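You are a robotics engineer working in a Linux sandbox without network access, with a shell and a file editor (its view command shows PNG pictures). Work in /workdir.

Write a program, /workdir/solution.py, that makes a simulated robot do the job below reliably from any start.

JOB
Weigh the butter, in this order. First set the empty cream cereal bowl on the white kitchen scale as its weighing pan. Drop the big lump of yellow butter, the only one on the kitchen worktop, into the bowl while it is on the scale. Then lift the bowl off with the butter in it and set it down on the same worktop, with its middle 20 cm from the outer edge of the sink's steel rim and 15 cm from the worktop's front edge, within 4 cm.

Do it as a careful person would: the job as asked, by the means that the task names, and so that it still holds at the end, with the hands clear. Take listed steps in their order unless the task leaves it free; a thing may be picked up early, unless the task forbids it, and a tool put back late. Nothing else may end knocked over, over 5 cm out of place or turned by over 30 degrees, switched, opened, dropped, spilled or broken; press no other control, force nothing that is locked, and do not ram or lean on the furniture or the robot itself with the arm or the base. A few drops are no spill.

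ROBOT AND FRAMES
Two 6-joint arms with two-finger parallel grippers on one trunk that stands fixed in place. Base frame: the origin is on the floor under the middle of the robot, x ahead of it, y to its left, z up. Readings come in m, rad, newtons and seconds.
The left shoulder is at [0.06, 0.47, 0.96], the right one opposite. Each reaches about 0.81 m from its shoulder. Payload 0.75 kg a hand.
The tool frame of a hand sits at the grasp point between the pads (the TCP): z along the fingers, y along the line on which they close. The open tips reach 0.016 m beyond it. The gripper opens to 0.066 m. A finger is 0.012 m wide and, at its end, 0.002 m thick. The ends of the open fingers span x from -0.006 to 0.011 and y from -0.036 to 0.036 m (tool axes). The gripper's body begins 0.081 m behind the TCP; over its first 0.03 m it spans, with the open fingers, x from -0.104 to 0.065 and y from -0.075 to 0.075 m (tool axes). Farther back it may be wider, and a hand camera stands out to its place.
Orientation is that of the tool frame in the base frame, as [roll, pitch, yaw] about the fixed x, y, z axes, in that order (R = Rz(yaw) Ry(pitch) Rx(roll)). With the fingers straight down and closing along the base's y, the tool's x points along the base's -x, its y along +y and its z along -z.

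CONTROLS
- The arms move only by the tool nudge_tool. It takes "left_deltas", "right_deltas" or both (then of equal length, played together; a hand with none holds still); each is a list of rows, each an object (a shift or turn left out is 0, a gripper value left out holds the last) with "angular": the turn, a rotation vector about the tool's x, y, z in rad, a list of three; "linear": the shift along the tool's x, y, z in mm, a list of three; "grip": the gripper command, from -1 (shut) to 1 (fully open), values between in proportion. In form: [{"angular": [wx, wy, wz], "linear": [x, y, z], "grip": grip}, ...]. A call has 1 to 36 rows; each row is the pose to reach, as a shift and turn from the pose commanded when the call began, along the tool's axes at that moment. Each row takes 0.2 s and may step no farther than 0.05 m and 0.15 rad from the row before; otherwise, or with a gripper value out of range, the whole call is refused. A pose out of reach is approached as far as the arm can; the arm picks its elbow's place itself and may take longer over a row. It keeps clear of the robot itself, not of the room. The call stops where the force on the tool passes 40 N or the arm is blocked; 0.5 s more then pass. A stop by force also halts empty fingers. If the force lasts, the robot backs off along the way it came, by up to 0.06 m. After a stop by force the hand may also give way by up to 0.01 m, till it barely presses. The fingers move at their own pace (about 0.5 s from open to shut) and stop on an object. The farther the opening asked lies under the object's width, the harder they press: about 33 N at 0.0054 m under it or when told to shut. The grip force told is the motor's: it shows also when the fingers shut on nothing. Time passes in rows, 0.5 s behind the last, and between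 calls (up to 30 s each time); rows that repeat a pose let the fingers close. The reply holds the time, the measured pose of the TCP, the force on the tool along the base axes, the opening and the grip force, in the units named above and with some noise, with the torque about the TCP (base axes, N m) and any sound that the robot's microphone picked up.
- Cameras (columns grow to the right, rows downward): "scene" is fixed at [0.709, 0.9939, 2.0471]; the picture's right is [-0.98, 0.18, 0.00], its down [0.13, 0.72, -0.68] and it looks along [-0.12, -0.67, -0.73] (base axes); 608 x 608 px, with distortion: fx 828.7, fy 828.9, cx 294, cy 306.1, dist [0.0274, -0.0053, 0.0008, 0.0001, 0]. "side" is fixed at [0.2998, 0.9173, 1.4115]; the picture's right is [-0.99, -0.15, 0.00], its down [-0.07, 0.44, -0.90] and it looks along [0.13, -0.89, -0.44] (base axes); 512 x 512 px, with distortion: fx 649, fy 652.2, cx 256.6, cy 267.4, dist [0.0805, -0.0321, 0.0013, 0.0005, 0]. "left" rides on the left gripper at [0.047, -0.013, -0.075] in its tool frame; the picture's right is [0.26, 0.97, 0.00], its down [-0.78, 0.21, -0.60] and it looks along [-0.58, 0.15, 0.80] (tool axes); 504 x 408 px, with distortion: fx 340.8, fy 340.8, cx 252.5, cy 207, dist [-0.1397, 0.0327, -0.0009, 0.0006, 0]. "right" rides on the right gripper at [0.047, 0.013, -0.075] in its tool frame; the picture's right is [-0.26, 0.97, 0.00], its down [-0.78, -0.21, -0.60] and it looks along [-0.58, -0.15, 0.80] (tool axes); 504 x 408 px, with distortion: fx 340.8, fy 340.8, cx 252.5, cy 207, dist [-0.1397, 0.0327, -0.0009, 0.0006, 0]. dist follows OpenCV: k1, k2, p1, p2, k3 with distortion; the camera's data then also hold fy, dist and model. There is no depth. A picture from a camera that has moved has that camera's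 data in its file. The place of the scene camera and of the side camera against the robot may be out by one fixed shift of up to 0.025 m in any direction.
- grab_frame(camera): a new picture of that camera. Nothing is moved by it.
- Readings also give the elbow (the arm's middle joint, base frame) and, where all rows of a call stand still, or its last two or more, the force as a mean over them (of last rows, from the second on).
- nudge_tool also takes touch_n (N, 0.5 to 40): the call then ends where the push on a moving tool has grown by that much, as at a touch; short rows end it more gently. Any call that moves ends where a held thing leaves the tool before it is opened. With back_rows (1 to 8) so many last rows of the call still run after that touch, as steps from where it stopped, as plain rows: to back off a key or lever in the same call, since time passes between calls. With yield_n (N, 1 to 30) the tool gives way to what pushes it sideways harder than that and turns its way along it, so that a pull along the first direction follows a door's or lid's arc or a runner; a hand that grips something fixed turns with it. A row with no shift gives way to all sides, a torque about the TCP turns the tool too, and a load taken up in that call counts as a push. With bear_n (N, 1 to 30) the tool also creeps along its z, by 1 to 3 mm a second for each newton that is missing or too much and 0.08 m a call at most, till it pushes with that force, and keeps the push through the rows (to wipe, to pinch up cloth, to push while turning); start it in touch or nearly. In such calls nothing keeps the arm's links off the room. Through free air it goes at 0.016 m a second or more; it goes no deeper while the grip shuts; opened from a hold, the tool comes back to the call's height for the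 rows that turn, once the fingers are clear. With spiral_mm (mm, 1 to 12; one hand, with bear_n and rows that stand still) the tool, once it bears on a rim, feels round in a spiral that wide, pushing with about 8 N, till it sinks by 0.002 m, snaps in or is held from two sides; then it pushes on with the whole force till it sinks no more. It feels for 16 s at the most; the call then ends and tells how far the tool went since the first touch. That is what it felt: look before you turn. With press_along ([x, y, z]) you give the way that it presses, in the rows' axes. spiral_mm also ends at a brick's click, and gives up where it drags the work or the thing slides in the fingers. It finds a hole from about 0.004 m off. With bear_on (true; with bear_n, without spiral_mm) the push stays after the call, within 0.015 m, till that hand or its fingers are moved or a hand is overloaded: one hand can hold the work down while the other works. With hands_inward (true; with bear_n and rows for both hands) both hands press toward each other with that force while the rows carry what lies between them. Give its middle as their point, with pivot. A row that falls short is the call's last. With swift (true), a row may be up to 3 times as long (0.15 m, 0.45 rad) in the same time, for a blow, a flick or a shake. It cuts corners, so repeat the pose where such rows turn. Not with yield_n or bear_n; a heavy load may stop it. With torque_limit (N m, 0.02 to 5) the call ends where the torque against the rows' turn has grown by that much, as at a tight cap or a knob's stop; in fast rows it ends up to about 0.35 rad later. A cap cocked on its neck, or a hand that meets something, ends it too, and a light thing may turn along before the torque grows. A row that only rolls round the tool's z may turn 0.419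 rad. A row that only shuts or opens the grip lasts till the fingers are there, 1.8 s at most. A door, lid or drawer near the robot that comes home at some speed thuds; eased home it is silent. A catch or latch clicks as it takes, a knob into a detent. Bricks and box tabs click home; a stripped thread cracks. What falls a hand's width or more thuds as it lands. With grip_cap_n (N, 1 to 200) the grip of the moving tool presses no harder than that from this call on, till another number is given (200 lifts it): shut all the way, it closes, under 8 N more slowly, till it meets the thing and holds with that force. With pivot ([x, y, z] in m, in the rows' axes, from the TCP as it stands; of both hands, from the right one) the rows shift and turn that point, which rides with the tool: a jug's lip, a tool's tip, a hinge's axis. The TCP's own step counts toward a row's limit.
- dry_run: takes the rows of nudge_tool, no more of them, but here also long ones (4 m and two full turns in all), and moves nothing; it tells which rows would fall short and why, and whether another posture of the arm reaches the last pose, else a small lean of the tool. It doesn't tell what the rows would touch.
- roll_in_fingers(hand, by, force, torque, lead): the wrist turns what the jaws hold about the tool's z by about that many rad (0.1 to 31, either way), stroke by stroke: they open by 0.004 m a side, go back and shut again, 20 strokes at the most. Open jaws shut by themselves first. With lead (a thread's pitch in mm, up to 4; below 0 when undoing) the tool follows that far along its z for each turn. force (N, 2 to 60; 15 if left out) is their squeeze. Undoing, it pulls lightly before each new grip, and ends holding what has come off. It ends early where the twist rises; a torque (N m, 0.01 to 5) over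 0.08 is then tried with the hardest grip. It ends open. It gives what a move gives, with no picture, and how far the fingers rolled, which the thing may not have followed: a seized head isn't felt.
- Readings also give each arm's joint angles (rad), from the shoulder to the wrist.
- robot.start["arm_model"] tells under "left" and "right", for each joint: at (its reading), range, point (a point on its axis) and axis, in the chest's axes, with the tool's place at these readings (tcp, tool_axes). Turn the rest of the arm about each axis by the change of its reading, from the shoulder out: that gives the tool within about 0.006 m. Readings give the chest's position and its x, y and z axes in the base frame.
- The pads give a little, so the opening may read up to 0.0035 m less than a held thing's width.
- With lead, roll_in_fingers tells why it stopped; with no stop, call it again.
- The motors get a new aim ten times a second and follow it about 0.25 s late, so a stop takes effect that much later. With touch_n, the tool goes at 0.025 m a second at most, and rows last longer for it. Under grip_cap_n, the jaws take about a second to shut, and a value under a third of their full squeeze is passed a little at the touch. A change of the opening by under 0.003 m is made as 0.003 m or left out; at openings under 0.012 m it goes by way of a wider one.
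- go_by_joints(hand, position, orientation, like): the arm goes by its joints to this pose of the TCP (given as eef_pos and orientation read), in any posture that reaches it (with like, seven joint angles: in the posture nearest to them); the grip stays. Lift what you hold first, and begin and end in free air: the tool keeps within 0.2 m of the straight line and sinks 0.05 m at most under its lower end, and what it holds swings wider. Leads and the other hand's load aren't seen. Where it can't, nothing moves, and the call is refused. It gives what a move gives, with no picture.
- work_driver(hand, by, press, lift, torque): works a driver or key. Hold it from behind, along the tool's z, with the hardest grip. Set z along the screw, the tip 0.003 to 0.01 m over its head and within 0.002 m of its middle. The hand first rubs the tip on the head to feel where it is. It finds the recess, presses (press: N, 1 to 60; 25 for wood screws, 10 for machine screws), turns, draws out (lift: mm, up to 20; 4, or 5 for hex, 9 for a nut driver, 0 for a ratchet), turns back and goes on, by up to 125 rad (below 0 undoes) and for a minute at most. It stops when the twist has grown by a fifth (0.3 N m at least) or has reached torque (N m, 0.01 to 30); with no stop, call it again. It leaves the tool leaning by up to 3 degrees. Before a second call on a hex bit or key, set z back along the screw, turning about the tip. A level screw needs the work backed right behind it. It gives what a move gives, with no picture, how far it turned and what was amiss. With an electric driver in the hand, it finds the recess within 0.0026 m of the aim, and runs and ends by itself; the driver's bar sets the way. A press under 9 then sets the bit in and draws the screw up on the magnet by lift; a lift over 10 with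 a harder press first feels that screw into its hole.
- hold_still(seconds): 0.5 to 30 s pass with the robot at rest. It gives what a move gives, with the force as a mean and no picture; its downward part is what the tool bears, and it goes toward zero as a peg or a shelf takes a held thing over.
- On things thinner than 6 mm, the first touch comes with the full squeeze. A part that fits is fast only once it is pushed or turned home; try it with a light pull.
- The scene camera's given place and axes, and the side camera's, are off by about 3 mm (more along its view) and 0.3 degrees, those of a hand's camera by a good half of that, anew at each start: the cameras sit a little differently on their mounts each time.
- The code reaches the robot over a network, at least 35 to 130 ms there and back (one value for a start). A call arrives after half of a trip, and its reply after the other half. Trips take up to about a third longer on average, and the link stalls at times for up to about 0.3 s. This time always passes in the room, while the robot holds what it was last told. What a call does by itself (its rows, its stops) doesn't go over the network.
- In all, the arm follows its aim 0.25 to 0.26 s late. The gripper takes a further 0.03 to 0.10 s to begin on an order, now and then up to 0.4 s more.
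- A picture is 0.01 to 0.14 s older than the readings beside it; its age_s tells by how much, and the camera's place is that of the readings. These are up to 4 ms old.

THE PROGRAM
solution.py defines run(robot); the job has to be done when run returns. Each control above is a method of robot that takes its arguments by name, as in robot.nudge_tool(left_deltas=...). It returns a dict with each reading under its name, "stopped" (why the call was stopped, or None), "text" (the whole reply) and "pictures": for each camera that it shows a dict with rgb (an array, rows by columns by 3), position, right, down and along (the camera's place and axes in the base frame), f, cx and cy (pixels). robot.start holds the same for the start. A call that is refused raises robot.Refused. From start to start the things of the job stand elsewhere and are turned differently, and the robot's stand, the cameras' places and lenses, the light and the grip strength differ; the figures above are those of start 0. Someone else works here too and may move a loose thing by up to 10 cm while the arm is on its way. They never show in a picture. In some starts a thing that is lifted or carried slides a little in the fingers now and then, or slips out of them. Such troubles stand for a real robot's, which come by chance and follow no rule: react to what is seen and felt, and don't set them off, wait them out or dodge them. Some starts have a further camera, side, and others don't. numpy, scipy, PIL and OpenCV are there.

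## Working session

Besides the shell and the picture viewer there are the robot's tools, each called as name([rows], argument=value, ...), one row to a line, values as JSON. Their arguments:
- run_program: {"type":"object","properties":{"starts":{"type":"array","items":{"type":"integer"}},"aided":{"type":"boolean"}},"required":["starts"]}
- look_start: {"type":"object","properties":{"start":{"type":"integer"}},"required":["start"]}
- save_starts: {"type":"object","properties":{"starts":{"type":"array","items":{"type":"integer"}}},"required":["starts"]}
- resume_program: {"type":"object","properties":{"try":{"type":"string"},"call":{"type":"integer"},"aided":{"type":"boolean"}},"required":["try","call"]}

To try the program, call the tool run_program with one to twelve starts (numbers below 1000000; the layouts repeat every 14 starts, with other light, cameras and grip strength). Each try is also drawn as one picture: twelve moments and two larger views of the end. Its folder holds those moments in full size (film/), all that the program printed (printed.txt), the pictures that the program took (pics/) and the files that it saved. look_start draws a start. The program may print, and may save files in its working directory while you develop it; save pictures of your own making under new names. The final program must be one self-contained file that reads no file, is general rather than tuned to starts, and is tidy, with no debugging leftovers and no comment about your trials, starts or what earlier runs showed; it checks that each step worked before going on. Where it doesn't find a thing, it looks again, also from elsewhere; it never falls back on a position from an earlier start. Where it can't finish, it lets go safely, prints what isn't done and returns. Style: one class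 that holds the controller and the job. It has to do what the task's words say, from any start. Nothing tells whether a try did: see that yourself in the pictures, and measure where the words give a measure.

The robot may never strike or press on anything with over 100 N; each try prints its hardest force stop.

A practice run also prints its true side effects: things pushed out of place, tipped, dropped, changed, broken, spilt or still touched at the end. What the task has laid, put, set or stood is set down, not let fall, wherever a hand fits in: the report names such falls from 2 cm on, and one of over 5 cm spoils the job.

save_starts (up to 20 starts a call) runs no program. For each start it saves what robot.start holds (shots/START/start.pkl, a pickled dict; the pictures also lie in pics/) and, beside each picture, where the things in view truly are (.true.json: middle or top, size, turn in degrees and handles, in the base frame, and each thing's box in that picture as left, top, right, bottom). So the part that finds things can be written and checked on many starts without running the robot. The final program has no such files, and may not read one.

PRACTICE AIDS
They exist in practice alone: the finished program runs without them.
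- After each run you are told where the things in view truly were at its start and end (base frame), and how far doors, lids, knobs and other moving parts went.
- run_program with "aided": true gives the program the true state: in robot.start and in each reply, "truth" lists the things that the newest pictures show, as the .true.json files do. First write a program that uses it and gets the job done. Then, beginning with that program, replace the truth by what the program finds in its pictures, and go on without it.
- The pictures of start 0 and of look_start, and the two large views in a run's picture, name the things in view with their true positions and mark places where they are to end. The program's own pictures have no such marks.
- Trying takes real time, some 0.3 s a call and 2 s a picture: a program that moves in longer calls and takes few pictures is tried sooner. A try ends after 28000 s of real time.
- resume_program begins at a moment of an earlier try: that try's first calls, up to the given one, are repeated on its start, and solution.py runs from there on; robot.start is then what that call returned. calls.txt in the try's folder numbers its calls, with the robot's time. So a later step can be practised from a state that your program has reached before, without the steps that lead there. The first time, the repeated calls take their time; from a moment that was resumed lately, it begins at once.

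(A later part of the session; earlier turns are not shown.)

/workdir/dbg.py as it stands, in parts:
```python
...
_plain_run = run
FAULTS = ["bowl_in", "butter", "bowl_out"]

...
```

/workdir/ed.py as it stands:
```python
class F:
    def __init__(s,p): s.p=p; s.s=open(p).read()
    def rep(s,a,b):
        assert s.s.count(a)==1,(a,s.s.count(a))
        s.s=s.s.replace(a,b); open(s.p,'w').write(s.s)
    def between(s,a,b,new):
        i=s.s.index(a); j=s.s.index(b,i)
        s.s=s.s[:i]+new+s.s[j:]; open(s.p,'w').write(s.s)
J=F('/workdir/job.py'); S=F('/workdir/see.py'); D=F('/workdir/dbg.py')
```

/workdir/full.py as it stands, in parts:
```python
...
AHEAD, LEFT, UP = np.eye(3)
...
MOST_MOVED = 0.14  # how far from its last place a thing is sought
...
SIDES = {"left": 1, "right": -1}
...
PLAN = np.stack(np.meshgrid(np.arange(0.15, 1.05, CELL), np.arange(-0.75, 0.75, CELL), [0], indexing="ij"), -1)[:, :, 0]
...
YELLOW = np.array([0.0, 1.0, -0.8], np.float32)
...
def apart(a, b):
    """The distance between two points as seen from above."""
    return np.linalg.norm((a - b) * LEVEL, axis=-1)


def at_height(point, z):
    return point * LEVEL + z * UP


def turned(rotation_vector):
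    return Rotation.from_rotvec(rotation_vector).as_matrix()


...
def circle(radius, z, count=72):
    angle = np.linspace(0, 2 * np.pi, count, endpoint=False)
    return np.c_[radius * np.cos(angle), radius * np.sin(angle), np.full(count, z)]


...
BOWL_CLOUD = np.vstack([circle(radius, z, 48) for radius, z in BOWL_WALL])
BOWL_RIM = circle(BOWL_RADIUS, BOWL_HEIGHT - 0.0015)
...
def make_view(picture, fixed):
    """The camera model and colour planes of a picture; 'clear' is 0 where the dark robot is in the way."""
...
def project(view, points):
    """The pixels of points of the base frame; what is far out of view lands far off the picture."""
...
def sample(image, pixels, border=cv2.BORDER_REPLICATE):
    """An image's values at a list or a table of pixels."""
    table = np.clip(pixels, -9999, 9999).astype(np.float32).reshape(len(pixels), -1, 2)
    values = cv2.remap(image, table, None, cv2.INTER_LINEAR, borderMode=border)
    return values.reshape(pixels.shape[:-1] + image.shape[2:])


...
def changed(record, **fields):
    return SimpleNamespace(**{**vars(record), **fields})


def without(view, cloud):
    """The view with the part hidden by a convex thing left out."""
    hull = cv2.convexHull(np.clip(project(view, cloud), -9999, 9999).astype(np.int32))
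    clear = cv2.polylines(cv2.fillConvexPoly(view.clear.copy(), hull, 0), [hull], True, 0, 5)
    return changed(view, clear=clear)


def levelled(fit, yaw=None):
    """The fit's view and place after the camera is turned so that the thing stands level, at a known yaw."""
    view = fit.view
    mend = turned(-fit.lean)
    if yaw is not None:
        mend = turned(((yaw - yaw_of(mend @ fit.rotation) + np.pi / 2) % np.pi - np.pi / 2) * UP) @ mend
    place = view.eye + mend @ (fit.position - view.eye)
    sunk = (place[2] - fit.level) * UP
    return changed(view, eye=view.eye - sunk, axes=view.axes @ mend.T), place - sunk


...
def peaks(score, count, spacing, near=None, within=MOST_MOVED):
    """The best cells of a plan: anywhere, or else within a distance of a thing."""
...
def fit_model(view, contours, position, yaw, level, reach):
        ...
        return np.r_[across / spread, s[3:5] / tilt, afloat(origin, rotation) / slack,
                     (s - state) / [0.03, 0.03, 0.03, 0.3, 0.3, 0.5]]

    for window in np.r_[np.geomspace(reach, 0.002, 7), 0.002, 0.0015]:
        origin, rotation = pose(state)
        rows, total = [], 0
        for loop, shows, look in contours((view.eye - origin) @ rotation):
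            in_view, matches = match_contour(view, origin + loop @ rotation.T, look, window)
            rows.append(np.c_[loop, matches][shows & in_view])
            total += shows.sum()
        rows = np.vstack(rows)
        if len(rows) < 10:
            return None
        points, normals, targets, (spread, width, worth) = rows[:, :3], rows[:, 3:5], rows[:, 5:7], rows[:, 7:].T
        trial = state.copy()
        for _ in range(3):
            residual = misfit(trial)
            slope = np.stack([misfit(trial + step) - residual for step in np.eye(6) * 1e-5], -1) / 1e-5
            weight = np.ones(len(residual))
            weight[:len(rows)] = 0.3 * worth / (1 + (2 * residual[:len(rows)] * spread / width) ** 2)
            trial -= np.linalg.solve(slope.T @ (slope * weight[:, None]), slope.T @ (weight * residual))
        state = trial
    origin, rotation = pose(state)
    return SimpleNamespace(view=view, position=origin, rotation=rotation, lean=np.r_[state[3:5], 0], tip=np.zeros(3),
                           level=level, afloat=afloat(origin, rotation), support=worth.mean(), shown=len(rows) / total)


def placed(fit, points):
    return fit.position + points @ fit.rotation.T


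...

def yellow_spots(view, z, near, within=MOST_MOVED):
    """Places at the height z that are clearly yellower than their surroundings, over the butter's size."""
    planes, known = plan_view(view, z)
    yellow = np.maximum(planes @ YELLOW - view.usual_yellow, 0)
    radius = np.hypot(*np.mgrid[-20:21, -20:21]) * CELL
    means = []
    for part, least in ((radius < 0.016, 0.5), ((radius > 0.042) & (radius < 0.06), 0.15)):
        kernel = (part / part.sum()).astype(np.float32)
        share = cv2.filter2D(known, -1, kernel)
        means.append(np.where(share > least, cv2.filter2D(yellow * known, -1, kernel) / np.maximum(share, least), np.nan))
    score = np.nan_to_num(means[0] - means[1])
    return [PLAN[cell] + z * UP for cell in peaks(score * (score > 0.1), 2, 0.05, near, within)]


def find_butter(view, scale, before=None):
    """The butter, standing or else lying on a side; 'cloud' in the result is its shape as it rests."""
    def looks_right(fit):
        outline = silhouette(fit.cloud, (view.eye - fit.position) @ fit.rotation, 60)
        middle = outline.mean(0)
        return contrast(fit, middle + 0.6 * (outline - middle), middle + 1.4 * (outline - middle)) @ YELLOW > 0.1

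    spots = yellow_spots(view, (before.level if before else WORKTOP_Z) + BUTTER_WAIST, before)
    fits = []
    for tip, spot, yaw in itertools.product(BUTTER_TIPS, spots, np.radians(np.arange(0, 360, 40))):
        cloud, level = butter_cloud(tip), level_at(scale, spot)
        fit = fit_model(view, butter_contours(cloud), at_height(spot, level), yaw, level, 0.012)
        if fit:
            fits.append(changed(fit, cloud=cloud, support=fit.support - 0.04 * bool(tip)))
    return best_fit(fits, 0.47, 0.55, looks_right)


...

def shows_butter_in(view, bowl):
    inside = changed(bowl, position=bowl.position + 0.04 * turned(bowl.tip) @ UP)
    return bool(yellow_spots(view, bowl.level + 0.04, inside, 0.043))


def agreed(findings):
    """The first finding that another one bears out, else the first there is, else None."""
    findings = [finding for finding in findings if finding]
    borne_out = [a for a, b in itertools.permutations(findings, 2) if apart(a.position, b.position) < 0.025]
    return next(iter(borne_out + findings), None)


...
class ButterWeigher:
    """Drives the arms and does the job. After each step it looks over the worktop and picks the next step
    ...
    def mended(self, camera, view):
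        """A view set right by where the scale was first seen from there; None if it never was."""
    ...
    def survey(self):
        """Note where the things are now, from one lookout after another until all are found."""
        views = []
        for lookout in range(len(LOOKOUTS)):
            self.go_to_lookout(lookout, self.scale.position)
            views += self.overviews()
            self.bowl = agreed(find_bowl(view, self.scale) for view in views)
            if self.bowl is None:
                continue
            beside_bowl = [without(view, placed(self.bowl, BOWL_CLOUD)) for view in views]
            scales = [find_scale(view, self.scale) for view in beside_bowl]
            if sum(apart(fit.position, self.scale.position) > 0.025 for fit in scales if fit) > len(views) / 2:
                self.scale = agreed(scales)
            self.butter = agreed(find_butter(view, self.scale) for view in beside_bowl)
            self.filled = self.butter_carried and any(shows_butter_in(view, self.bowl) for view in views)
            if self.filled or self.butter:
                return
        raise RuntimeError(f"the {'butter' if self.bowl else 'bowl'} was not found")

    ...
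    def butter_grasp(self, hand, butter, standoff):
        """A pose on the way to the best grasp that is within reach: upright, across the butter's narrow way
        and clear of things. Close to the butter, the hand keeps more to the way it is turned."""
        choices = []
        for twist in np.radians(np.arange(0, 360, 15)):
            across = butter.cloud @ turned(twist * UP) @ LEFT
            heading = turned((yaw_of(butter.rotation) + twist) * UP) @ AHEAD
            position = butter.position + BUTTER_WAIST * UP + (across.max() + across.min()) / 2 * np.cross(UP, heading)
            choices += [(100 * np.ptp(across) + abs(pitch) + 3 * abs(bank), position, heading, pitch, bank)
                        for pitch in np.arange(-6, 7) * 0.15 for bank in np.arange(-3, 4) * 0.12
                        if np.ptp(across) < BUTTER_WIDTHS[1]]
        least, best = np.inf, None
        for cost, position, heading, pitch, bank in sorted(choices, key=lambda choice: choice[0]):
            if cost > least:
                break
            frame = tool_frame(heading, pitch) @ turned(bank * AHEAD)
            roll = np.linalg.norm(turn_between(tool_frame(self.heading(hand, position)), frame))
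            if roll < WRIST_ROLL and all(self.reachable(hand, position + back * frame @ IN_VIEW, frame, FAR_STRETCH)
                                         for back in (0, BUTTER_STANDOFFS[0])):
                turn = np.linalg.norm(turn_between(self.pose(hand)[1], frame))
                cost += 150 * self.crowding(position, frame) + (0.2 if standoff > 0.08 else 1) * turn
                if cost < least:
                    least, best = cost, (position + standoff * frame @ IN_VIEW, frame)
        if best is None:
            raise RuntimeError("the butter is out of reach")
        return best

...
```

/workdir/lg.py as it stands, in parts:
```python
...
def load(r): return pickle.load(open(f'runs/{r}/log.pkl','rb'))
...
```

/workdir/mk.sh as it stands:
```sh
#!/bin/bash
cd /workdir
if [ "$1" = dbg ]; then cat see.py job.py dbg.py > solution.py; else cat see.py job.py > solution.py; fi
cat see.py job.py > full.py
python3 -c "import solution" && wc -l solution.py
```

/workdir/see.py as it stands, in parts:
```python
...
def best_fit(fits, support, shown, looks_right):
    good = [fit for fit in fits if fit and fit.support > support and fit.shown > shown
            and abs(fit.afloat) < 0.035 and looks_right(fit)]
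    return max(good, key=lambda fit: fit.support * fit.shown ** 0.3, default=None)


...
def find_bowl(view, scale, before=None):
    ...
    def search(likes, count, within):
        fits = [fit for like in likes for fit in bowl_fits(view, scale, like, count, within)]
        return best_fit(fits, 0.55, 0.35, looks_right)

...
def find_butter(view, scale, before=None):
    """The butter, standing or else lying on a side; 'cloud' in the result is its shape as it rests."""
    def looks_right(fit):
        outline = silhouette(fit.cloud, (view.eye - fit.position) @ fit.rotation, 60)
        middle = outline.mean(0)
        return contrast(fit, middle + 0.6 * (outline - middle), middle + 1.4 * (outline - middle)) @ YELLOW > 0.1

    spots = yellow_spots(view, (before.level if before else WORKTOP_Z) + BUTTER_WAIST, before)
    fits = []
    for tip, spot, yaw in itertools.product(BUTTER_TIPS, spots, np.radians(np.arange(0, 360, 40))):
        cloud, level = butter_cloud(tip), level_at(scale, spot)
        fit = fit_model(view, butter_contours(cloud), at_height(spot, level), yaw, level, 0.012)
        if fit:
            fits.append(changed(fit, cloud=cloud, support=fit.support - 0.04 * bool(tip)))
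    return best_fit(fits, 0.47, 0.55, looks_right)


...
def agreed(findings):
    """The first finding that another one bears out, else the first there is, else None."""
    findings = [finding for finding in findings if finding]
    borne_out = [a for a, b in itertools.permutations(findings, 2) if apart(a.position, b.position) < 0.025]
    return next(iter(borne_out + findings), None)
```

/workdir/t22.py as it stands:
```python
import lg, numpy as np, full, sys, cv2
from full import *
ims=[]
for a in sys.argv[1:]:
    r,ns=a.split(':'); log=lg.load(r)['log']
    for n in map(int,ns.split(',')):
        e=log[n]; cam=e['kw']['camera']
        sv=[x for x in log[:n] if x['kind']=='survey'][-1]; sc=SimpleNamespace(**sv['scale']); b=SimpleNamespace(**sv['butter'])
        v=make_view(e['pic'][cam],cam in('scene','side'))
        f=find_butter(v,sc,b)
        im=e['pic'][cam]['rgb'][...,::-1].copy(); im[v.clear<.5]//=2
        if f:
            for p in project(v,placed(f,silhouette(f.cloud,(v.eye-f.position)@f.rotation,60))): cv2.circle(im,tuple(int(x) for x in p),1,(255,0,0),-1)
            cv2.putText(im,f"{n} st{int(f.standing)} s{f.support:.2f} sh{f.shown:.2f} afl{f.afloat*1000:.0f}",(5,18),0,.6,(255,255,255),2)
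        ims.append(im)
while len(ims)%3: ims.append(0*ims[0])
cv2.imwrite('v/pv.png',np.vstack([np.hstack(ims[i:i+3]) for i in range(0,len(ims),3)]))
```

```bash
cd /workdir && cp full.py full_keep.py && python3 - <<'E'
s=open('full.py').read()
s=s.replace("rows.append(np.c_[loop, matches][shows & in_view])","rows.append(np.c_[loop, matches][shows & in_view]); ng=len(rows[-1]) if look=='groove' else 0")
s=s.replace("support=worth.mean(),","support=max(worth.mean(),worth[:len(worth)-ng].mean()),")
open('full.py','w').write(s)
E
python3 t28.py | head -2; cp full_keep.py full.py
```

```text
0 98 good [0.58 0.58 0.62 0.64 0.7  0.77] bad [0.25 0.36 0.41 0.44 0.45]
1 84 good [0.66 0.67 0.7  0.73 0.75 0.78] bad [0.26 0.44 0.51 0.62 0.74]
```

```bash
cd /workdir && python3 - <<'E'
from ed import *
S.rep("        return best_fit(fits, 0.55, 0.35, looks_right)","        return best_fit(fits, 0.45 if before else 0.55, 0.35, looks_right)")
D.rep('FAULTS = ["bowl_in", "butter", "bowl_out"]','FAULTS = ["butter"]')
E
./mk.sh dbg
```

```text
1050 solution.py
```

run_program(starts=[68,69,77,79,89,72], aided=true)

```text
start 68: the program ran to its end; ended at 215 s after 193 calls; force stops 0; side effects: none; picture: runs/019_start68/film.png
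truly, at the start (base frame, m): cereal bowl middle [0.54, 0.223, 0.944], turned 177.0 degrees; kitchen scale pan top [0.518, -0.02, 0.928], turned -90.0 degrees; butter piece middle [0.374, -0.208, 0.939], turned -71.0 degrees; right kitchen unit worktop top [0.588, -0.247, 0.91], turned -90.0 degrees; tea towel middle [0.45, -0.382, 0.913], its own corners [[0.617, -0.496, 0.911], [0.615, -0.491, 0.913], [0.608, -0.492, 0.914], [0.604, -0.492, 0.916]], 26% lying open; cake tin middle [0.5, -0.68, 0.947], turned 90.0 degrees; oven mode dial middle [0.265, 0.155, 0.806], turned to 0.0 degrees (shut 0.0, open 270.0); kitchen scale tare button middle [0.414, -0.075, 0.929], slid to -0.0 (shut 0.0, open 0.002); kitchen scale middle [0.5, -0.02, 0.919], turned -90.0 degrees
truly, at the end (base frame, m): cereal bowl middle [0.43, 0.186, 0.944], turned 176.0 degrees; kitchen scale pan top [0.518, -0.02, 0.928], turned -90.0 degrees; butter piece middle [0.426, 0.186, 0.936], turned 147.0 degrees; right kitchen unit worktop top [0.588, -0.247, 0.91], turned -90.0 degrees; tea towel middle [0.45, -0.382, 0.913], its own corners [[0.617, -0.496, 0.911], [0.615, -0.491, 0.913], [0.608, -0.492, 0.914], [0.604, -0.492, 0.916]], 26% lying open; cake tin middle [0.5, -0.68, 0.947], turned 90.0 degrees; sieve middle [0.72, -0.38, 0.956], turned 90.0 degrees; tap spout middle [0.75, 0.65, 1.182], turned to 0.0 degrees (shut 0.0, open 60.0); kitchen scale tare button middle [0.414, -0.075, 0.929], slid to -0.0 (shut 0.0, open 0.002)
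truly, parts that move: oven mode dial turns from 0 (shut) to 270 (open) degrees: 0 at the start, 0 to 0 on the way, 0 at the end; kitchen scale tare button slides from 0 (shut) to 2 (open) mm: -0 at the start, -0 to -0 on the way, -0 at the end; tap spout turns from 0 (shut) to 60 (open) degrees: 0 at the start, 0 to 0 on the way, 0 at the end
FAULT butter 105 [('cereal', [-0.009, 0.006, 0.034], 0), ('butter', [0.038, -0.292, 0.002], 92)]
Trouble in dropping the butter into the bowl: the butter slipped in the fingers.
Done: the bowl with the butter stands 0.7 cm from its place.

start 69: the program ran to its end; ended at 215 s after 187 calls; force stops 0; side effects: none; picture: runs/019_start69/film.png
truly, at the start (base frame, m): cereal bowl middle [0.508, 0.228, 0.944], turned -146.0 degrees; kitchen scale pan top [0.518, -0.02, 0.928], turned -90.0 degrees; butter piece middle [0.334, -0.174, 0.939], turned -11.0 degrees; right kitchen unit worktop top [0.588, -0.247, 0.91], turned -90.0 degrees; tea towel middle [0.45, -0.382, 0.913], its own corners [[0.617, -0.496, 0.911], [0.615, -0.491, 0.913], [0.608, -0.492, 0.914], [0.604, -0.492, 0.916]], 26% lying open; kitchen scale tare button middle [0.414, -0.075, 0.929], slid to -0.0 (shut 0.0, open 0.002); oven mode dial middle [0.265, 0.155, 0.806], turned to 0.0 degrees (shut 0.0, open 270.0); cake tin middle [0.5, -0.68, 0.947], turned 90.0 degrees; kitchen scale middle [0.5, -0.02, 0.919], turned -90.0 degrees
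truly, at the end (base frame, m): cereal bowl middle [0.433, 0.181, 0.944], turned -147.0 degrees; kitchen scale pan top [0.518, -0.02, 0.928], turned -90.0 degrees; butter piece middle [0.433, 0.179, 0.935], turned -3.0 degrees; right kitchen unit worktop top [0.588, -0.247, 0.91], turned -90.0 degrees; tea towel middle [0.45, -0.382, 0.913], its own corners [[0.617, -0.496, 0.911], [0.615, -0.491, 0.913], [0.608, -0.492, 0.914], [0.604, -0.492, 0.916]], 26% lying open; cake tin middle [0.5, -0.68, 0.947], turned 90.0 degrees; sieve middle [0.72, -0.38, 0.956], turned 90.0 degrees; tap spout middle [0.75, 0.65, 1.182], turned to 0.0 degrees (shut 0.0, open 60.0); kitchen scale tare button middle [0.414, -0.075, 0.929], slid to -0.0 (shut 0.0, open 0.002)
truly, parts that move: kitchen scale tare button slides from 0 (shut) to 2 (open) mm: -0 at the start, -0 to -0 on the way, -0 at the end; oven mode dial turns from 0 (shut) to 270 (open) degrees: 0 at the start, 0 to 0 on the way, 0 at the end; tap spout turns from 0 (shut) to 60 (open) degrees: 0 at the start, 0 to 0 on the way, 0 at the end; oven temperature dial turns from 0 (shut) to 260 (open) degrees: 0 at the start, 0 to 0 on the way, 0 at the end; oven door turns from 0 (shut) to 88 (open) degrees: -0 at the start, -0 to -0 on the way, -0 at the end
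FAULT butter 110 [('cereal', [0.004, -0.004, 0.034], 0), ('butter', [0.031, -0.115, -0.001], 94)]
Trouble in dropping the butter into the bowl: the butter slipped in the fingers.
Done: the bowl with the butter stands 0.6 cm from its place.

start 77: the program ran to its end; ended at 231 s after 196 calls; force stops 0; side effects: none; picture: runs/019_start77/film.png
truly, at the start (base frame, m): cereal bowl middle [0.538, 0.226, 0.944], turned -178.0 degrees; kitchen scale pan top [0.518, -0.07, 0.928], turned -90.0 degrees; butter piece middle [0.293, -0.222, 0.939], turned 179.0 degrees; right kitchen unit worktop top [0.588, -0.297, 0.91], turned -90.0 degrees; kitchen scale tare button middle [0.414, -0.125, 0.929], slid to -0.0 (shut 0.0, open 0.002); kitchen scale middle [0.5, -0.07, 0.919], turned -90.0 degrees; oven temperature dial middle [0.265, -0.235, 0.806], turned to 0.0 degrees (shut 0.0, open 260.0); oven mode dial middle [0.265, 0.105, 0.806], turned to 0.0 degrees (shut 0.0, open 270.0)
truly, at the end (base frame, m): cereal bowl middle [0.431, 0.139, 0.944], turned 173.0 degrees; kitchen scale pan top [0.518, -0.07, 0.928], turned -90.0 degrees; butter piece middle [0.434, 0.141, 0.935], turned -8.0 degrees; right kitchen unit worktop top [0.588, -0.297, 0.91], turned -90.0 degrees; tea towel middle [0.45, -0.432, 0.913], its own corners [[0.617, -0.546, 0.911], [0.615, -0.541, 0.913], [0.608, -0.542, 0.914], [0.604, -0.542, 0.916]], 26% lying open; cake tin middle [0.5, -0.73, 0.947], turned 90.0 degrees; sieve middle [0.72, -0.43, 0.956], turned 90.0 degrees; tap spout middle [0.75, 0.6, 1.182], turned to 0.0 degrees (shut 0.0, open 60.0); kitchen scale tare button middle [0.414, -0.125, 0.929], slid to -0.0 (shut 0.0, open 0.002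)
truly, parts that move: kitchen scale tare button slides from 0 (shut) to 2 (open) mm: -0 at the start, -0 to -0 on the way, -0 at the end; oven temperature dial turns from 0 (shut) to 260 (open) degrees: 0 at the start, 0 to 0 on the way, 0 at the end; oven mode dial turns from 0 (shut) to 270 (open) degrees: 0 at the start, 0 to 0 on the way, 0 at the end; tap spout turns from 0 (shut) to 60 (open) degrees: 0 at the start, 0 to 0 on the way, 0 at the end; oven door turns from 0 (shut) to 88 (open) degrees: -0 at the start, -0 to -0 on the way, -0 at the end
FAULT butter 114 [('cereal', [-0.005, 0.012, 0.034], 0), ('butter', [0.025, -0.17, -0.001], 94)]
Trouble in dropping the butter into the bowl: the butter slipped in the fingers.
Done: the bowl with the butter stands 0.8 cm from its place.

start 79: the program ran to its end; ended at 183 s after 160 calls; force stops 0; side effects: none; picture: runs/019_start79/film.png
truly, at the start (base frame, m): cereal bowl middle [0.706, 0.324, 0.944], turned -89.0 degrees; kitchen scale pan top [0.568, 0.03, 0.928], turned -90.0 degrees; butter piece middle [0.42, -0.182, 0.939], turned -3.0 degrees; right kitchen unit worktop top [0.638, -0.197, 0.91], turned -90.0 degrees; tea towel middle [0.5, -0.332, 0.913], its own corners [[0.667, -0.446, 0.911], [0.665, -0.441, 0.913], [0.658, -0.442, 0.914], [0.654, -0.442, 0.916]], 26% lying open; cake tin middle [0.55, -0.63, 0.947], turned 90.0 degrees
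truly, at the end (base frame, m): cereal bowl middle [0.483, 0.231, 0.944], turned -100.0 degrees; kitchen scale pan top [0.568, 0.03, 0.928], turned -90.0 degrees; butter piece middle [0.551, -0.18, 0.939], turned 48.0 degrees; right kitchen unit worktop top [0.638, -0.197, 0.91], turned -90.0 degrees; tea towel middle [0.5, -0.332, 0.913], its own corners [[0.667, -0.446, 0.911], [0.665, -0.441, 0.913], [0.658, -0.442, 0.914], [0.654, -0.442, 0.916]], 26% lying open; cake tin middle [0.55, -0.63, 0.947], turned 90.0 degrees; sieve middle [0.77, -0.33, 0.956], turned 90.0 degrees; kitchen scale tare button middle [0.464, -0.025, 0.929], slid to -0.0 (shut 0.0, open 0.002); oven mode dial middle [0.315, 0.205, 0.806], turned to 0.0 degrees (shut 0.0, open 270.0)
truly, parts that move: kitchen scale tare button slides from 0 (shut) to 2 (open) mm: -0 at the start, -0 to -0 on the way, -0 at the end; oven mode dial turns from 0 (shut) to 270 (open) degrees: 0 at the start, 0 to 0 on the way, 0 at the end; oven temperature dial turns from 0 (shut) to 260 (open) degrees: 0 at the start, 0 to 0 on the way, 0 at the end
FAULT butter 113 [('cereal', [-0.001, 0.015, 0.034], 0), ('butter', [-0.017, -0.21, 0.011], 0)]
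Trouble in dropping the butter into the bowl: the butter slipped in the fingers.
Done: the bowl with the butter stands 0.6 cm from its place.

start 89: the program ran to its end; ended at 259 s after 210 calls; force stops 0; side effects: none; picture: runs/019_start89/film.png
truly, at the start (base frame, m): cereal bowl middle [0.598, 0.248, 0.944], turned -33.0 degrees; kitchen scale pan top [0.618, -0.02, 0.928], turned -90.0 degrees; butter piece middle [0.451, -0.18, 0.939], turned -102.0 degrees; right kitchen unit worktop top [0.688, -0.247, 0.91], turned -90.0 degrees; tea towel middle [0.55, -0.382, 0.913], its own corners [[0.717, -0.496, 0.911], [0.715, -0.491, 0.913], [0.708, -0.492, 0.914], [0.704, -0.492, 0.916]], 26% lying open; cake tin middle [0.6, -0.68, 0.947], turned 90.0 degrees
truly, at the end (base frame, m): cereal bowl middle [0.527, 0.183, 0.944], turned -38.0 degrees; kitchen scale pan top [0.618, -0.02, 0.928], turned -90.0 degrees; butter piece middle [0.526, 0.185, 0.931], turned 29.0 degrees; right kitchen unit worktop top [0.688, -0.247, 0.91], turned -90.0 degrees; tea towel middle [0.55, -0.382, 0.913], its own corners [[0.717, -0.496, 0.911], [0.715, -0.491, 0.913], [0.708, -0.492, 0.914], [0.704, -0.492, 0.916]], 26% lying open; cake tin middle [0.6, -0.68, 0.947], turned 90.0 degrees; sieve middle [0.82, -0.38, 0.956], turned 90.0 degrees; tap spout middle [0.85, 0.65, 1.182], turned to 0.0 degrees (shut 0.0, open 60.0); kitchen scale tare button middle [0.514, -0.075, 0.929], slid to -0.0 (shut 0.0, open 0.002)
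truly, parts that move: kitchen scale tare button slides from 0 (shut) to 2 (open) mm: -0 at the start, -0 to -0 on the way, -0 at the end; oven temperature dial turns from 0 (shut) to 260 (open) degrees: 0 at the start, 0 to 0 on the way, 0 at the end; tap spout turns from 0 (shut) to 60 (open) degrees: 0 at the start, 0 to 0 on the way, 0 at the end; oven mode dial turns from 0 (shut) to 270 (open) degrees: 0 at the start, 0 to 0 on the way, 0 at the end; oven door turns from 0 (shut) to 88 (open) degrees: -0 at the start, -0 to -0 on the way, -0 at the end
FAULT butter 116 [('cereal', [-0.007, 0.017, 0.034], 0), ('butter', [0.011, -0.167, -0.005], 106)]
Trouble in dropping the butter into the bowl: the butter slipped in the fingers.
Done: the bowl with the butter stands 0.4 cm from its place.

start 72: the program ran to its end; ended at 276 s after 237 calls; force stops 0; side effects: none; picture: runs/019_start72/film.png
truly, at the start (base frame, m): cereal bowl middle [0.665, 0.285, 0.944], turned 148.0 degrees; kitchen scale pan top [0.518, 0.08, 0.928], turned -90.0 degrees; butter piece middle [0.558, -0.068, 0.939], turned 174.0 degrees; right kitchen unit worktop top [0.588, -0.147, 0.91], turned -90.0 degrees; cake tin middle [0.5, -0.58, 0.947], turned 90.0 degrees; tea towel middle [0.45, -0.282, 0.913], its own corners [[0.617, -0.396, 0.911], [0.615, -0.391, 0.913], [0.608, -0.392, 0.914], [0.604, -0.392, 0.916]], 26% lying open; oven mode dial middle [0.265, 0.255, 0.806], turned to 0.0 degrees (shut 0.0, open 270.0); kitchen scale tare button middle [0.414, 0.025, 0.929], slid to -0.0 (shut 0.0, open 0.002); kitchen scale middle [0.5, 0.08, 0.919], turned -90.0 degrees
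truly, at the end (base frame, m): cereal bowl middle [0.43, 0.285, 0.944], turned 144.0 degrees; kitchen scale pan top [0.518, 0.08, 0.928], turned -90.0 degrees; butter piece middle [0.431, 0.29, 0.947], turned 157.0 degrees; right kitchen unit worktop top [0.588, -0.147, 0.91], turned -90.0 degrees; tea towel middle [0.45, -0.282, 0.913], its own corners [[0.617, -0.396, 0.911], [0.615, -0.391, 0.913], [0.608, -0.392, 0.914], [0.604, -0.392, 0.916]], 26% lying open; cake tin middle [0.5, -0.58, 0.947], turned 90.0 degrees; sieve middle [0.72, -0.28, 0.956], turned 90.0 degrees; tap spout middle [0.75, 0.75, 1.182], turned to 0.0 degrees (shut 0.0, open 60.0); kitchen scale tare button middle [0.414, 0.025, 0.929], slid to -0.0 (shut 0.0, open 0.002)
truly, parts that move: oven mode dial turns from 0 (shut) to 270 (open) degrees: 0 at the start, 0 to 0 on the way, 0 at the end; kitchen scale tare button slides from 0 (shut) to 2 (open) mm: -0 at the start, -0 to -0 on the way, -0 at the end; tap spout turns from 0 (shut) to 60 (open) degrees: 0 at the start, 0 to 0 on the way, 0 at the end; tap lever turns from 0 (shut) to 40 (open) degrees: -0 at the start, -0 to -0 on the way, -0 at the end; oven temperature dial turns from 0 (shut) to 260 (open) degrees: 0 at the start, 0 to 0 on the way, 0 at the end
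Trouble in dropping the butter into the bowl: the butter is out of reach.
Trouble in dropping the butter into the bowl: the butter was lost from the hand's view.
FAULT butter 182 [('cereal', [0.003, -0.002, 0.034], 0), ('butter', [-0.037, -0.133, 0.011], 0)]
Trouble in dropping the butter into the bowl: the butter slipped in the fingers.
Done: the bowl with the butter stands 0.4 cm from its place.
```

```bash
cd /workdir && python3 lg.py 019_start79 112 200 find_bowl,find_butter,shows_butter_in,survey | cut -c1-170; echo; python3 lg.py 019_start72 70 190 find_butter,survey,nudge_tool drop_butter | cut -c1-170
```

```text
122    find_bowl eye[-51,706,1953] d[4,-3,0] s0.70 sh1.00
123    find_bowl eye[444,478,1237] d[2,1,4] s0.84 sh1.00
124    find_bowl eye[437,-424,1243] d[2,-4,5] s0.82 sh0.97
125    find_bowl eye[350,1104,1618] d[-4,-120,-6] s0.60 sh0.55
130    find_butter eye[-51,706,1953] d[3,-3,0] s0.85 sh1.00
131    find_butter eye[444,478,1237] d[-1,9,2] s0.92 sh0.62
132    find_butter eye[437,-424,1243] d[1,1,7] s0.71 sh1.00
133    find_butter eye[350,1104,1618] None
134    in [-51,706,1953] False
135    in [444,478,1237] False
136    in [437,-424,1243] False
137    in [350,1104,1618] True
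138 SURVEY {'scale': '[553,29,910]', 'bowl': '[571,42,928]', 'butter': '[554,-183,910]', 'goal': '[481,229,910]'} True | true ('[568,30,928]', '[567,45,928]', '[551,-180,
142    find_bowl eye[483,179,1138] d[5,1,11] s0.72 sh0.72
145    find_bowl eye[494,170,1121] d[4,1,11] s0.69 sh0.73
148    find_bowl eye[501,162,1088] d[3,-1,10] s0.68 sh0.66
191    find_bowl eye[-51,706,1953] d[4,-3,0] s0.55 sh1.00
192    find_bowl eye[443,472,1245] d[1,-1,7] s0.80 sh1.00
193    find_bowl eye[433,-426,1250] d[2,-7,2] s0.82 sh0.63
194    find_bowl eye[350,1104,1618] d[3,-7,0] s0.77 sh1.00
199    find_butter eye[-51,706,1953] d[3,-3,0] s0.83 sh1.00

104    find_butter eye[416,801,1757] d[10,-12,0] s0.75 sh0.63
105    find_butter eye[384,532,1262] None
106    find_butter eye[398,-376,1245] d[-1,-9,19] s0.81 sh1.00
107    find_butter eye[417,1660,1628] None
108 SURVEY {'scale': '[505,80,910]', 'bowl': '[525,75,928]', 'butter': '[568,-80,910]', 'goal': '[431,279,910]'} False | true ('[518,80,928]', '[521,78,928]', '[558,-68,9
109 approach.move r r9 p[555,-184,998] e[-1,-1,-4] lean42 F9 q3 1.16 op65.9
111    find_butter eye[533,-267,1021] d[48,272,-48] s0.49 sh1.00
112 let_go.open_to r r1 p[555,-184,998] e[-1,-1,-4] lean42 F8 q3 1.16 op65.9 | bowl[521,78,928] t0 but[558,-68,910] t0
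113 back_off.move r r3 p[554,-196,1007] e[1,1,-26] lean43 F8 q3 1.16 op65.9
114 back_off.move r r2 p[553,-209,1027] e[2,1,-25] lean42 F9 q3 1.14 op65.9
115 back_off.move r r2 p[552,-222,1045] e[3,1,-21] lean43 F11 q3 1.13 op65.9
116 back_off.move r r3 p[548,-235,1058] e[2,2,-22] lean42 F10 q3 1.11 op65.9
130    find_butter eye[416,801,1757] d[10,-16,0] s0.74 sh0.60
131    find_butter eye[384,531,1262] None
132    find_butter eye[397,-367,1253] d[-2,-11,21] s0.81 sh1.00
133    find_butter eye[417,1660,1628] None
134 SURVEY {'scale': '[505,80,910]', 'bowl': '[525,75,928]', 'butter': '[568,-84,910]', 'goal': '[431,279,910]'} False | true ('[518,80,928]', '[521,78,928]', '[558,-68,9
135 approach.move r r10 p[566,-201,990] e[-2,-1,-4] lean51 F24 q3 1.09 op65.9
137    find_butter eye[556,-290,1000] None
138 let_go.open_to r r1 p[566,-201,990] e[-2,-1,-4] lean51 F20 q3 1.09 op65.9 | bowl[521,78,928] t0 but[558,-68,910] t0
139 back_off.move r r3 p[570,-216,999] e[2,0,-26] lean51 F10 q3 1.07 op65.9
140 back_off.move r r2 p[567,-231,1018] e[2,2,-24] lean51 F9 q3 1.06 op65.9
141 back_off.move r r2 p[567,-249,1032] e[2,2,-23] lean51 F8 q3 1.05 op65.9
142 back_off.move r r2 p[568,-265,1046] e[1,2,-18] lean51 F12 q3 1.00 op65.9
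143 back_off.move r r2 p[570,-281,1058] e[2,1,-15] lean51 F13 q3 0.96 op65.9
157    find_butter eye[416,801,1757] d[10,-16,0] s0.73 sh0.60
158    find_butter eye[384,532,1262] None
159    find_butter eye[394,-367,1256] d[-2,-10,22] s0.82 sh1.00
160    find_butter eye[417,1660,1628] None
161 SURVEY {'scale': '[505,80,910]', 'bowl': '[526,75,928]', 'butter': '[568,-84,910]', 'goal': '[431,279,910]'} False | true ('[518,80,928]', '[521,78,928]', '[558,-68,9
162 approach.move r r11 p[571,-200,985] e[-1,-1,-4] lean51 F25 q3 1.00 op65.9
164    find_butter eye[566,-289,995] d[4,1,7] s0.77 sh0.88
165 approach.move r r4 p[560,-143,990] e[6,-1,-21] lean44 F29 q3 1.06 op65.9
167    find_butter eye[539,-227,1010] d[3,2,2] s0.81 sh0.93
168 approach.move r r4 p[558,-121,960] e[0,0,-4] lean51 F26 q3 1.01 op65.9
169 approach.move r r2 p[564,-122,963] e[0,0,-4] lean52 F28 q3 0.96 op65.9
171    find_butter eye[557,-211,972] d[5,0,5] s0.80 sh0.90
172 approach.move r r5 p[559,-93,956] e[2,0,-25] lean43 F28 q3 1.06 op65.9
174    find_butter eye[531,-176,977] d[4,0,2] s0.86 sh0.95
175 approach.move r r3 p[556,-83,946] e[-1,-2,-4] lean43 F25 q3 1.04 op65.9
176 approach.move r r2 p[562,-70,937] e[0,-4,-4] lean43 F26 q3 0.98 op65.9
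177 drop_butter.take r r3 p[564,-68,939] e[1,-1,-3] lean44 F21 q3 0.97 op34.2 | bowl[521,78,928] t0 but[561,-69,910] t0
178 drop_butter.move r r5 p[562,-68,968] e[0,0,-36] lean44 F10 q3 0.90 op34.2
179 drop_butter.move r r9 p[527,-76,980] e[4,1,-26] lean30 F26 q3 1.00 op34.2
180 drop_butter.move r r9 p[483,-87,980] e[1,-1,-19] lean15 F16 q3 0.97 op34.2
181 drop_butter.move r r7 p[485,-83,1058] e[2,3,-28] lean25 F9 q3 0.94 op34.2
182 drop_butter.move r r6 p[497,-36,1060] e[0,-2,-2] lean36 F6 q3 0.94 op0.3 !!the held thing left the tool
183 let_go.open_to r r3 p[496,-36,1060] e[0,-1,0] lean36 F6 q3 0.94 op50.2 | bowl[521,78,928] t0 but[481,-53,910] t0
```

```bash
cd /workdir && cat pv.py; python3 - <<'E'
import lg,cv2,numpy as np
def pics(r,ns):
    log=lg.load(r)['log']; return [log[n]['pic'][log[n]['kw']['camera']]['rgb'][...,::-1] for n in ns]
log=lg.load('019_start79')['log']; n=[e['n'] for e in log[112:138] if e['kind']=='grab_frame' and e['kw']['camera']=='side']
I=pics('019_start79',n[:1])+pics('019_start72',[110,136])
cv2.imwrite('v/pv.png',np.hstack([cv2.copyMakeBorder(i,0,512-i.shape[0],0,0,0) for i in I]))
E
```

```text
import sys,lg,numpy as np,cv2
r=sys.argv[1]; L=lg.load(r)['log']; ims=[]
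for n in map(int,sys.argv[2:]):
    e=L[n]; cam=e['kw']['camera']; im=e['pic'][cam]['rgb'][...,::-1].copy()
    im=cv2.resize(im,(int(im.shape[1]*408/im.shape[0]),408)); cv2.putText(im,f"{n} {cam}",(5,18),0,.6,(255,255,255),2); 
    ims.append(np.pad(im,((0,0),(0,504-im.shape[1]),(0,0))))
while len(ims)%3 and len(ims)>3: ims.append(0*ims[0])
cv2.imwrite('v/pv.png',np.vstack([np.hstack(ims[i:i+3]) for i in range(0,len(ims),3)]))
```

View /workdir/v/pv.png

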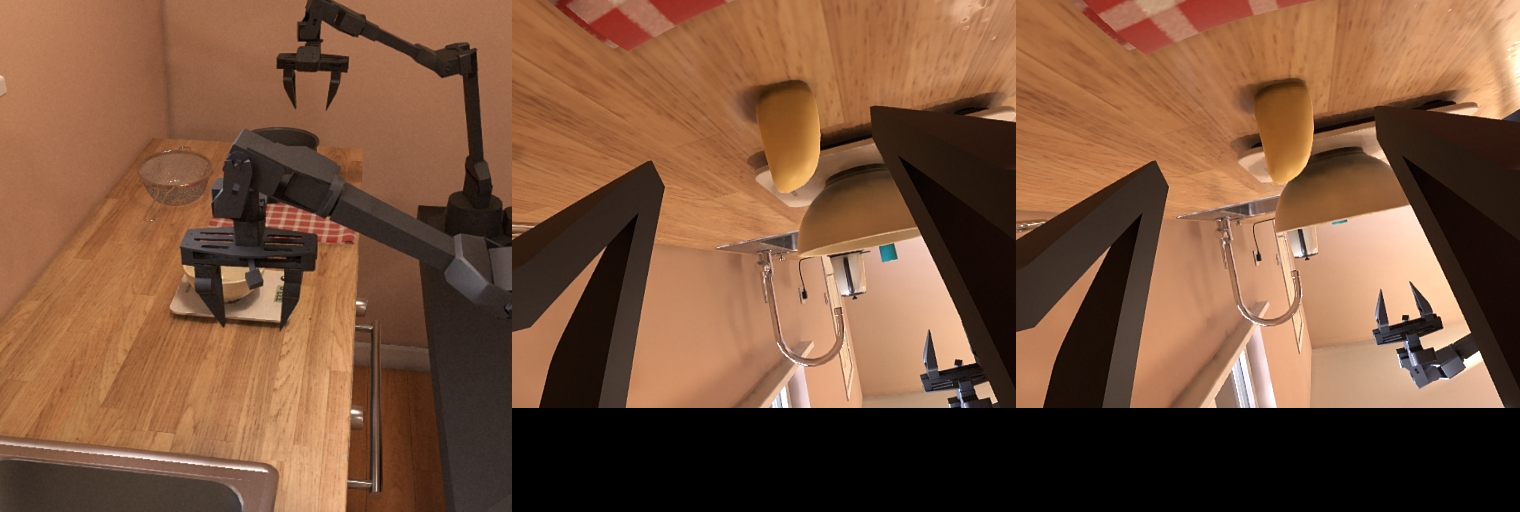

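```bash
cd /workdir && cp full.py old_full.py && python3 - <<'E'
from ed import *
S.between("def without(view, cloud):","def levelled",'''def covered(view, cloud):
    """1 at the pixels that a convex thing covers, 0 elsewhere."""
    hull = cv2.convexHull(np.clip(project(view, cloud), -9999, 9999).astype(np.int32))
    return cv2.fillConvexPoly(np.zeros_like(view.clear), hull, 1)


def without(view, cloud):
    """The view with the part hidden by a convex thing left out."""
    return changed(view, clear=view.clear * (1 - cv2.dilate(covered(view, cloud), np.ones((5, 5), np.uint8))))


''')
S.between("def yellow_spots(","def find_butter",'''def yellow_spots(view, z, near, within=MOST_MOVED):
    """Places at the height z that look clearly yellower than their surroundings, over the butter's size."""
    yellow = np.maximum(cv2.blur(view.planes @ YELLOW, (3, 3)) - view.usual_yellow, 0)
    image = np.dstack([yellow * view.clear, view.clear]).astype(np.float32)
    pixels = project(view, PLAN + z * UP)
    per_metre = view.focal[0] / np.linalg.norm(PLAN + z * UP - view.eye, axis=-1, keepdims=True)
    means = []
    for ring, least in ((circle(0.011, 0, 8), 0.5), (circle(0.046, 0, 20), 0.15)):
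        total, share = np.moveaxis(sum(sample(image, pixels + offset[:2] * per_metre, cv2.BORDER_CONSTANT)
                                       for offset in ring) / len(ring), -1, 0)
        means.append(np.where(share > least, total / np.maximum(share, least), np.nan))
    score = np.nan_to_num(means[0] - means[1])
    return [PLAN[cell] + z * UP for cell in peaks(score * (score > 0.1), 2, 0.05, near, within)]


''')
S.between("def shows_butter_in","def agreed",'''def shows_butter_in(view, bowl):
    """Whether something yellow shows through the bowl's mouth."""
    mouth = changed(view, clear=view.clear * covered(view, placed(bowl, BOWL_RIM)))
    inside = changed(bowl, position=bowl.position + 0.04 * turned(bowl.tip) @ UP)
    return bool(yellow_spots(mouth, bowl.level + 0.04, inside, 0.043))


''')
E
./mk.sh dbg; cat > t29.py <<'E'
import lg, numpy as np, full, old_full, glob, os, sys, pickle, time
from full import *
from multiprocessing import Pool
def go(r):
    L=lg.load(r); log=L['log']; out=[]
    class R: start=L['start']
    j=ButterWeigher(R); svs=[e for e in log if e['kind']=='survey']; j.scale=SimpleNamespace(**svs[0]['scale'])
    for c in j.fixed_cameras: j.mended(c,make_view(L['start']['pictures'][c],True))
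    for e in log[:svs[0]['n']]:
        if e['kind']=='grab_frame' and 'get_bearings' in e['tags'] and e['kw']['camera'] in SIDES: j.mended(e['kw']['camera'],make_view(e['pic'][e['kw']['camera']],False))
    prev=0; keys=set()
    for sv in svs:
        P={}
        for e in log[prev:sv['n']]:
            if e['kind']=='grab_frame' and 'survey' in e['tags']: P.setdefault(e['kw']['camera'],e)
        prev=sv['n']; T=sv['truth']; bt=at_height(np.array(T['butter piece']['centre']),.91); isin=apart(bt,np.array(T['cereal bowl']['centre']))<.05
        key=(tuple(bt.round(2)),tuple(np.round(T['cereal bowl']['centre'],2)))
        if key in keys: continue
        keys.add(key)
        bowl=SimpleNamespace(**{'tip':np.zeros(3),**sv['bowl']}); row=[]
        for c,e in P.items():
            v=j.mended(c,make_view(e['pic'][c],c not in SIDES))
            if v is None: continue
            w=without(v,placed(bowl,BOWL_CLOUD)); res=[]
            for M in (full,old_full) if 'old' in sys.argv else (full,):
                f=M.find_butter(w,j.scale); res.append((M.shows_butter_in(v,bowl),None if not f else (round(float(apart(f.position,bt))*1000),round(float(f.support),2))))
            row.append((c,res))
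        out.append((r,sv['n'],bool(isin),row))
    return out
if __name__=='__main__':
    R=[os.path.basename(d) for p in sys.argv[1].split(',') for d in sorted(glob.glob(f'runs/{p}*'))]
    O=sum(Pool(2).map(go,R),[]); pickle.dump(O,open('t29.pkl','wb'))
    for k in range(len(O[0][3][0][1])):
      print('new' if k==0 else 'old')
      for isin in (True,False):
        X=[o for o in O if o[2]==isin]
        for cam in ('scene','left','right','side'):
            Y=[res[k] for o in X for c,res in o[3] if c==cam]
            print(' in' if isin else ' out',cam,len(Y),'saysIn',sum(y[0] for y in Y),'found',sum(1 for y in Y if y[1] and y[1][0]<35),'false',[y[1][1] for y in Y if y[1] and y[1][0]>=35])
        if isin: print('  votes',np.bincount([sum(res[k][0] for c,res in o[3]) for o in X]))
        else: print('  finds',np.bincount([sum(bool(res[k][1] and res[k][1][0]<35) for c,res in o[3]) for o in X]))
E
time python3 t29.py 012_,015_,019_ old
```

```text
1057 solution.py
new
 in scene 48 saysIn 42 found 0 false [0.51, 0.51]
 in left 48 saysIn 48 found 0 false []
 in right 48 saysIn 47 found 0 false []
 in side 43 saysIn 37 found 0 false []
  votes [ 0  0  0 18 30]
 out scene 73 saysIn 1 found 60 false []
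 out left 73 saysIn 2 found 54 false [0.88, 0.81, 0.89]
 out right 73 saysIn 0 found 72 false []
 out side 64 saysIn 4 found 38 false []
  finds [ 0  8 11 22 32]
old
 in scene 48 saysIn 42 found 0 false [0.51, 0.48]
 in left 48 saysIn 48 found 0 false [0.47]
 in right 48 saysIn 47 found 0 false []
 in side 43 saysIn 41 found 0 false []
  votes [ 0  0  0 14 34]
 out scene 73 saysIn 3 found 60 false [0.48]
 out left 73 saysIn 2 found 54 false [0.72, 0.82, 0.89]
 out right 73 saysIn 1 found 72 false []
 out side 64 saysIn 2 found 38 false []
  finds [ 0  8 11 22 32]
real	6m8.306s
user	11m51.226s
sys	0m9.098s
```

```bash
cd /workdir && python3 - <<'E'
import pickle,lg,numpy as np
O=pickle.load(open('t29.pkl','rb'))
for r,n,isin,row in O:
    if not isin and any(res[0][0] or (res[0][1] and res[0][1][0]>=35) for c,res in row):
        T=lg.load(r)['log'][n]['truth']
        print(r,n,[(c,res[0]) for c,res in row],lg.mm(np.array(T['butter piece']['centre'])-T['cereal bowl']['centre']),T['cereal bowl']['tilt'])
E
```

```text
012_start62 32 [('scene', (True, (10, 0.81))), ('left', (False, (12, 0.77))), ('right', (False, (4, 0.78))), ('side', (False, (3, 0.83)))] [-161,-313,-5] 0
012_start65 99 [('scene', (False, (3, 0.88))), ('left', (False, (25, 0.85))), ('right', (False, (6, 0.68))), ('side', (True, None))] [-156,-210,-23] 0
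012_start66 32 [('scene', (False, (3, 0.79))), ('left', (True, (27, 0.86))), ('right', (False, (8, 0.78))), ('side', (False, None))] [-111,-453,-5] 0
012_start66 92 [('scene', (False, (3, 0.78))), ('left', (True, (20, 0.97))), ('right', (False, (11, 0.76))), ('side', (False, None))] [34,-220,-23] 0
015_start79 76 [('scene', (False, (3, 0.85))), ('left', (False, (36, 0.88))), ('right', (False, (4, 0.75))), ('side', (False, (2, 0.62)))] [-175,-338,-13] 16
015_start79 131 [('scene', (False, (3, 0.85))), ('left', (False, (28, 0.87))), ('right', (False, (8, 0.72))), ('side', (True, None))] [-150,-220,-23] 0
015_start79 178 [('scene', (False, (2, 0.83))), ('left', (False, (41, 0.81))), ('right', (False, (16, 0.73))), ('side', (True, None))] [-21,-242,-39] 0
019_start68 127 [('scene', (False, (16, 0.64))), ('left', (False, (85, 0.89))), ('right', (False, (12, 0.62)))] [47,-298,-32] 0
019_start79 91 [('scene', (False, (4, 0.86))), ('left', (False, (29, 0.86))), ('right', (False, (4, 0.74))), ('side', (True, (4, 0.83)))] [-147,-227,-23] 0
```

```bash
cd /workdir && python3 - <<'E'
import pickle,numpy as np
O=pickle.load(open('t29.pkl','rb'))
for cam in('scene','left','right','side'):
    print(cam,sorted(res[0][1][1] for r,n,isin,row in O for c,res in row if c==cam and not isin and res[0][1])[:10])
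from ed import *
S.rep("best_fit(fits, 0.47, 0.55, looks_right)","best_fit(fits, 0.53, 0.55, looks_right)")
J.rep('''            self.butter = agreed(find_butter(view, self.scale) for view in beside_bowl)
            self.filled = self.butter_carried and any(shows_butter_in(view, self.bowl) for view in views)
            if self.filled or self.butter:''','''            butters = [fit for fit in (find_butter(view, self.scale) for view in beside_bowl) if fit]
            in_bowl = sum(shows_butter_in(view, self.bowl) for view in views) if self.butter_carried else 0
            self.filled = in_bowl > max(len(butters), 1)
            self.butter = agreed(butters)
            if self.filled or len(butters) > in_bowl:''')
J.rep("(100 * np.ptp(across) + abs(pitch) + 3 * abs(bank), position","(100 * np.ptp(across) + abs(pitch) + pitch ** 2 + 3 * abs(bank), position")
E
./mk.sh dbg; python3 t27.py | grep -v "lean  0 bank   0.*old lean  0"; python3 t22.py 019_start72:110,136,163
```

```text
scene [0.64, 0.7, 0.71, 0.71, 0.73, 0.73, 0.74, 0.74, 0.75, 0.75]
left [0.72, 0.74, 0.75, 0.76, 0.77, 0.77, 0.78, 0.78, 0.79, 0.79]
right [0.62, 0.66, 0.66, 0.66, 0.67, 0.67, 0.67, 0.67, 0.68, 0.68]
side [0.62, 0.69, 0.72, 0.73, 0.74, 0.77, 0.77, 0.78, 0.79, 0.8]
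1059 solution.py
011_start3 right [445,-71,910] -74.0 | lean  9 bank   0 closeyaw  106 | old lean 17 bank  -0 closeyaw  106 0.02s
012_start58 right [558,-68,910] 174.0 | lean 34 bank   0 closeyaw  159 | old lean 43 bank   0 closeyaw  174 0.14s
012_start59 right [445,-71,910] -74.0 | lean  9 bank   0 closeyaw  106 | old lean 17 bank  -0 closeyaw  106 0.03s
012_start67 right [333,-39,910] 160.0 | lean  0 bank   0 closeyaw  160 | old lean  9 bank  -0 closeyaw  160 0.02s
015_start89 right [676,-183,910] 101.0 | lean 39 bank  17 closeyaw   79 | old lean 47 bank -15 closeyaw -114 0.11sTraceback (most recent call last):
  File "/workdir/t22.py", line 14, in <module>
    cv2.putText(im,f"{n} st{int(f.standing)} s{f.support:.2f} sh{f.shown:.2f} afl{f.afloat*1000:.0f}",(5,18),0,.6,(255,255,255),2)
                                ^^^^^^^^^^
AttributeError: 'types.SimpleNamespace' object has no attribute 'standing'
```

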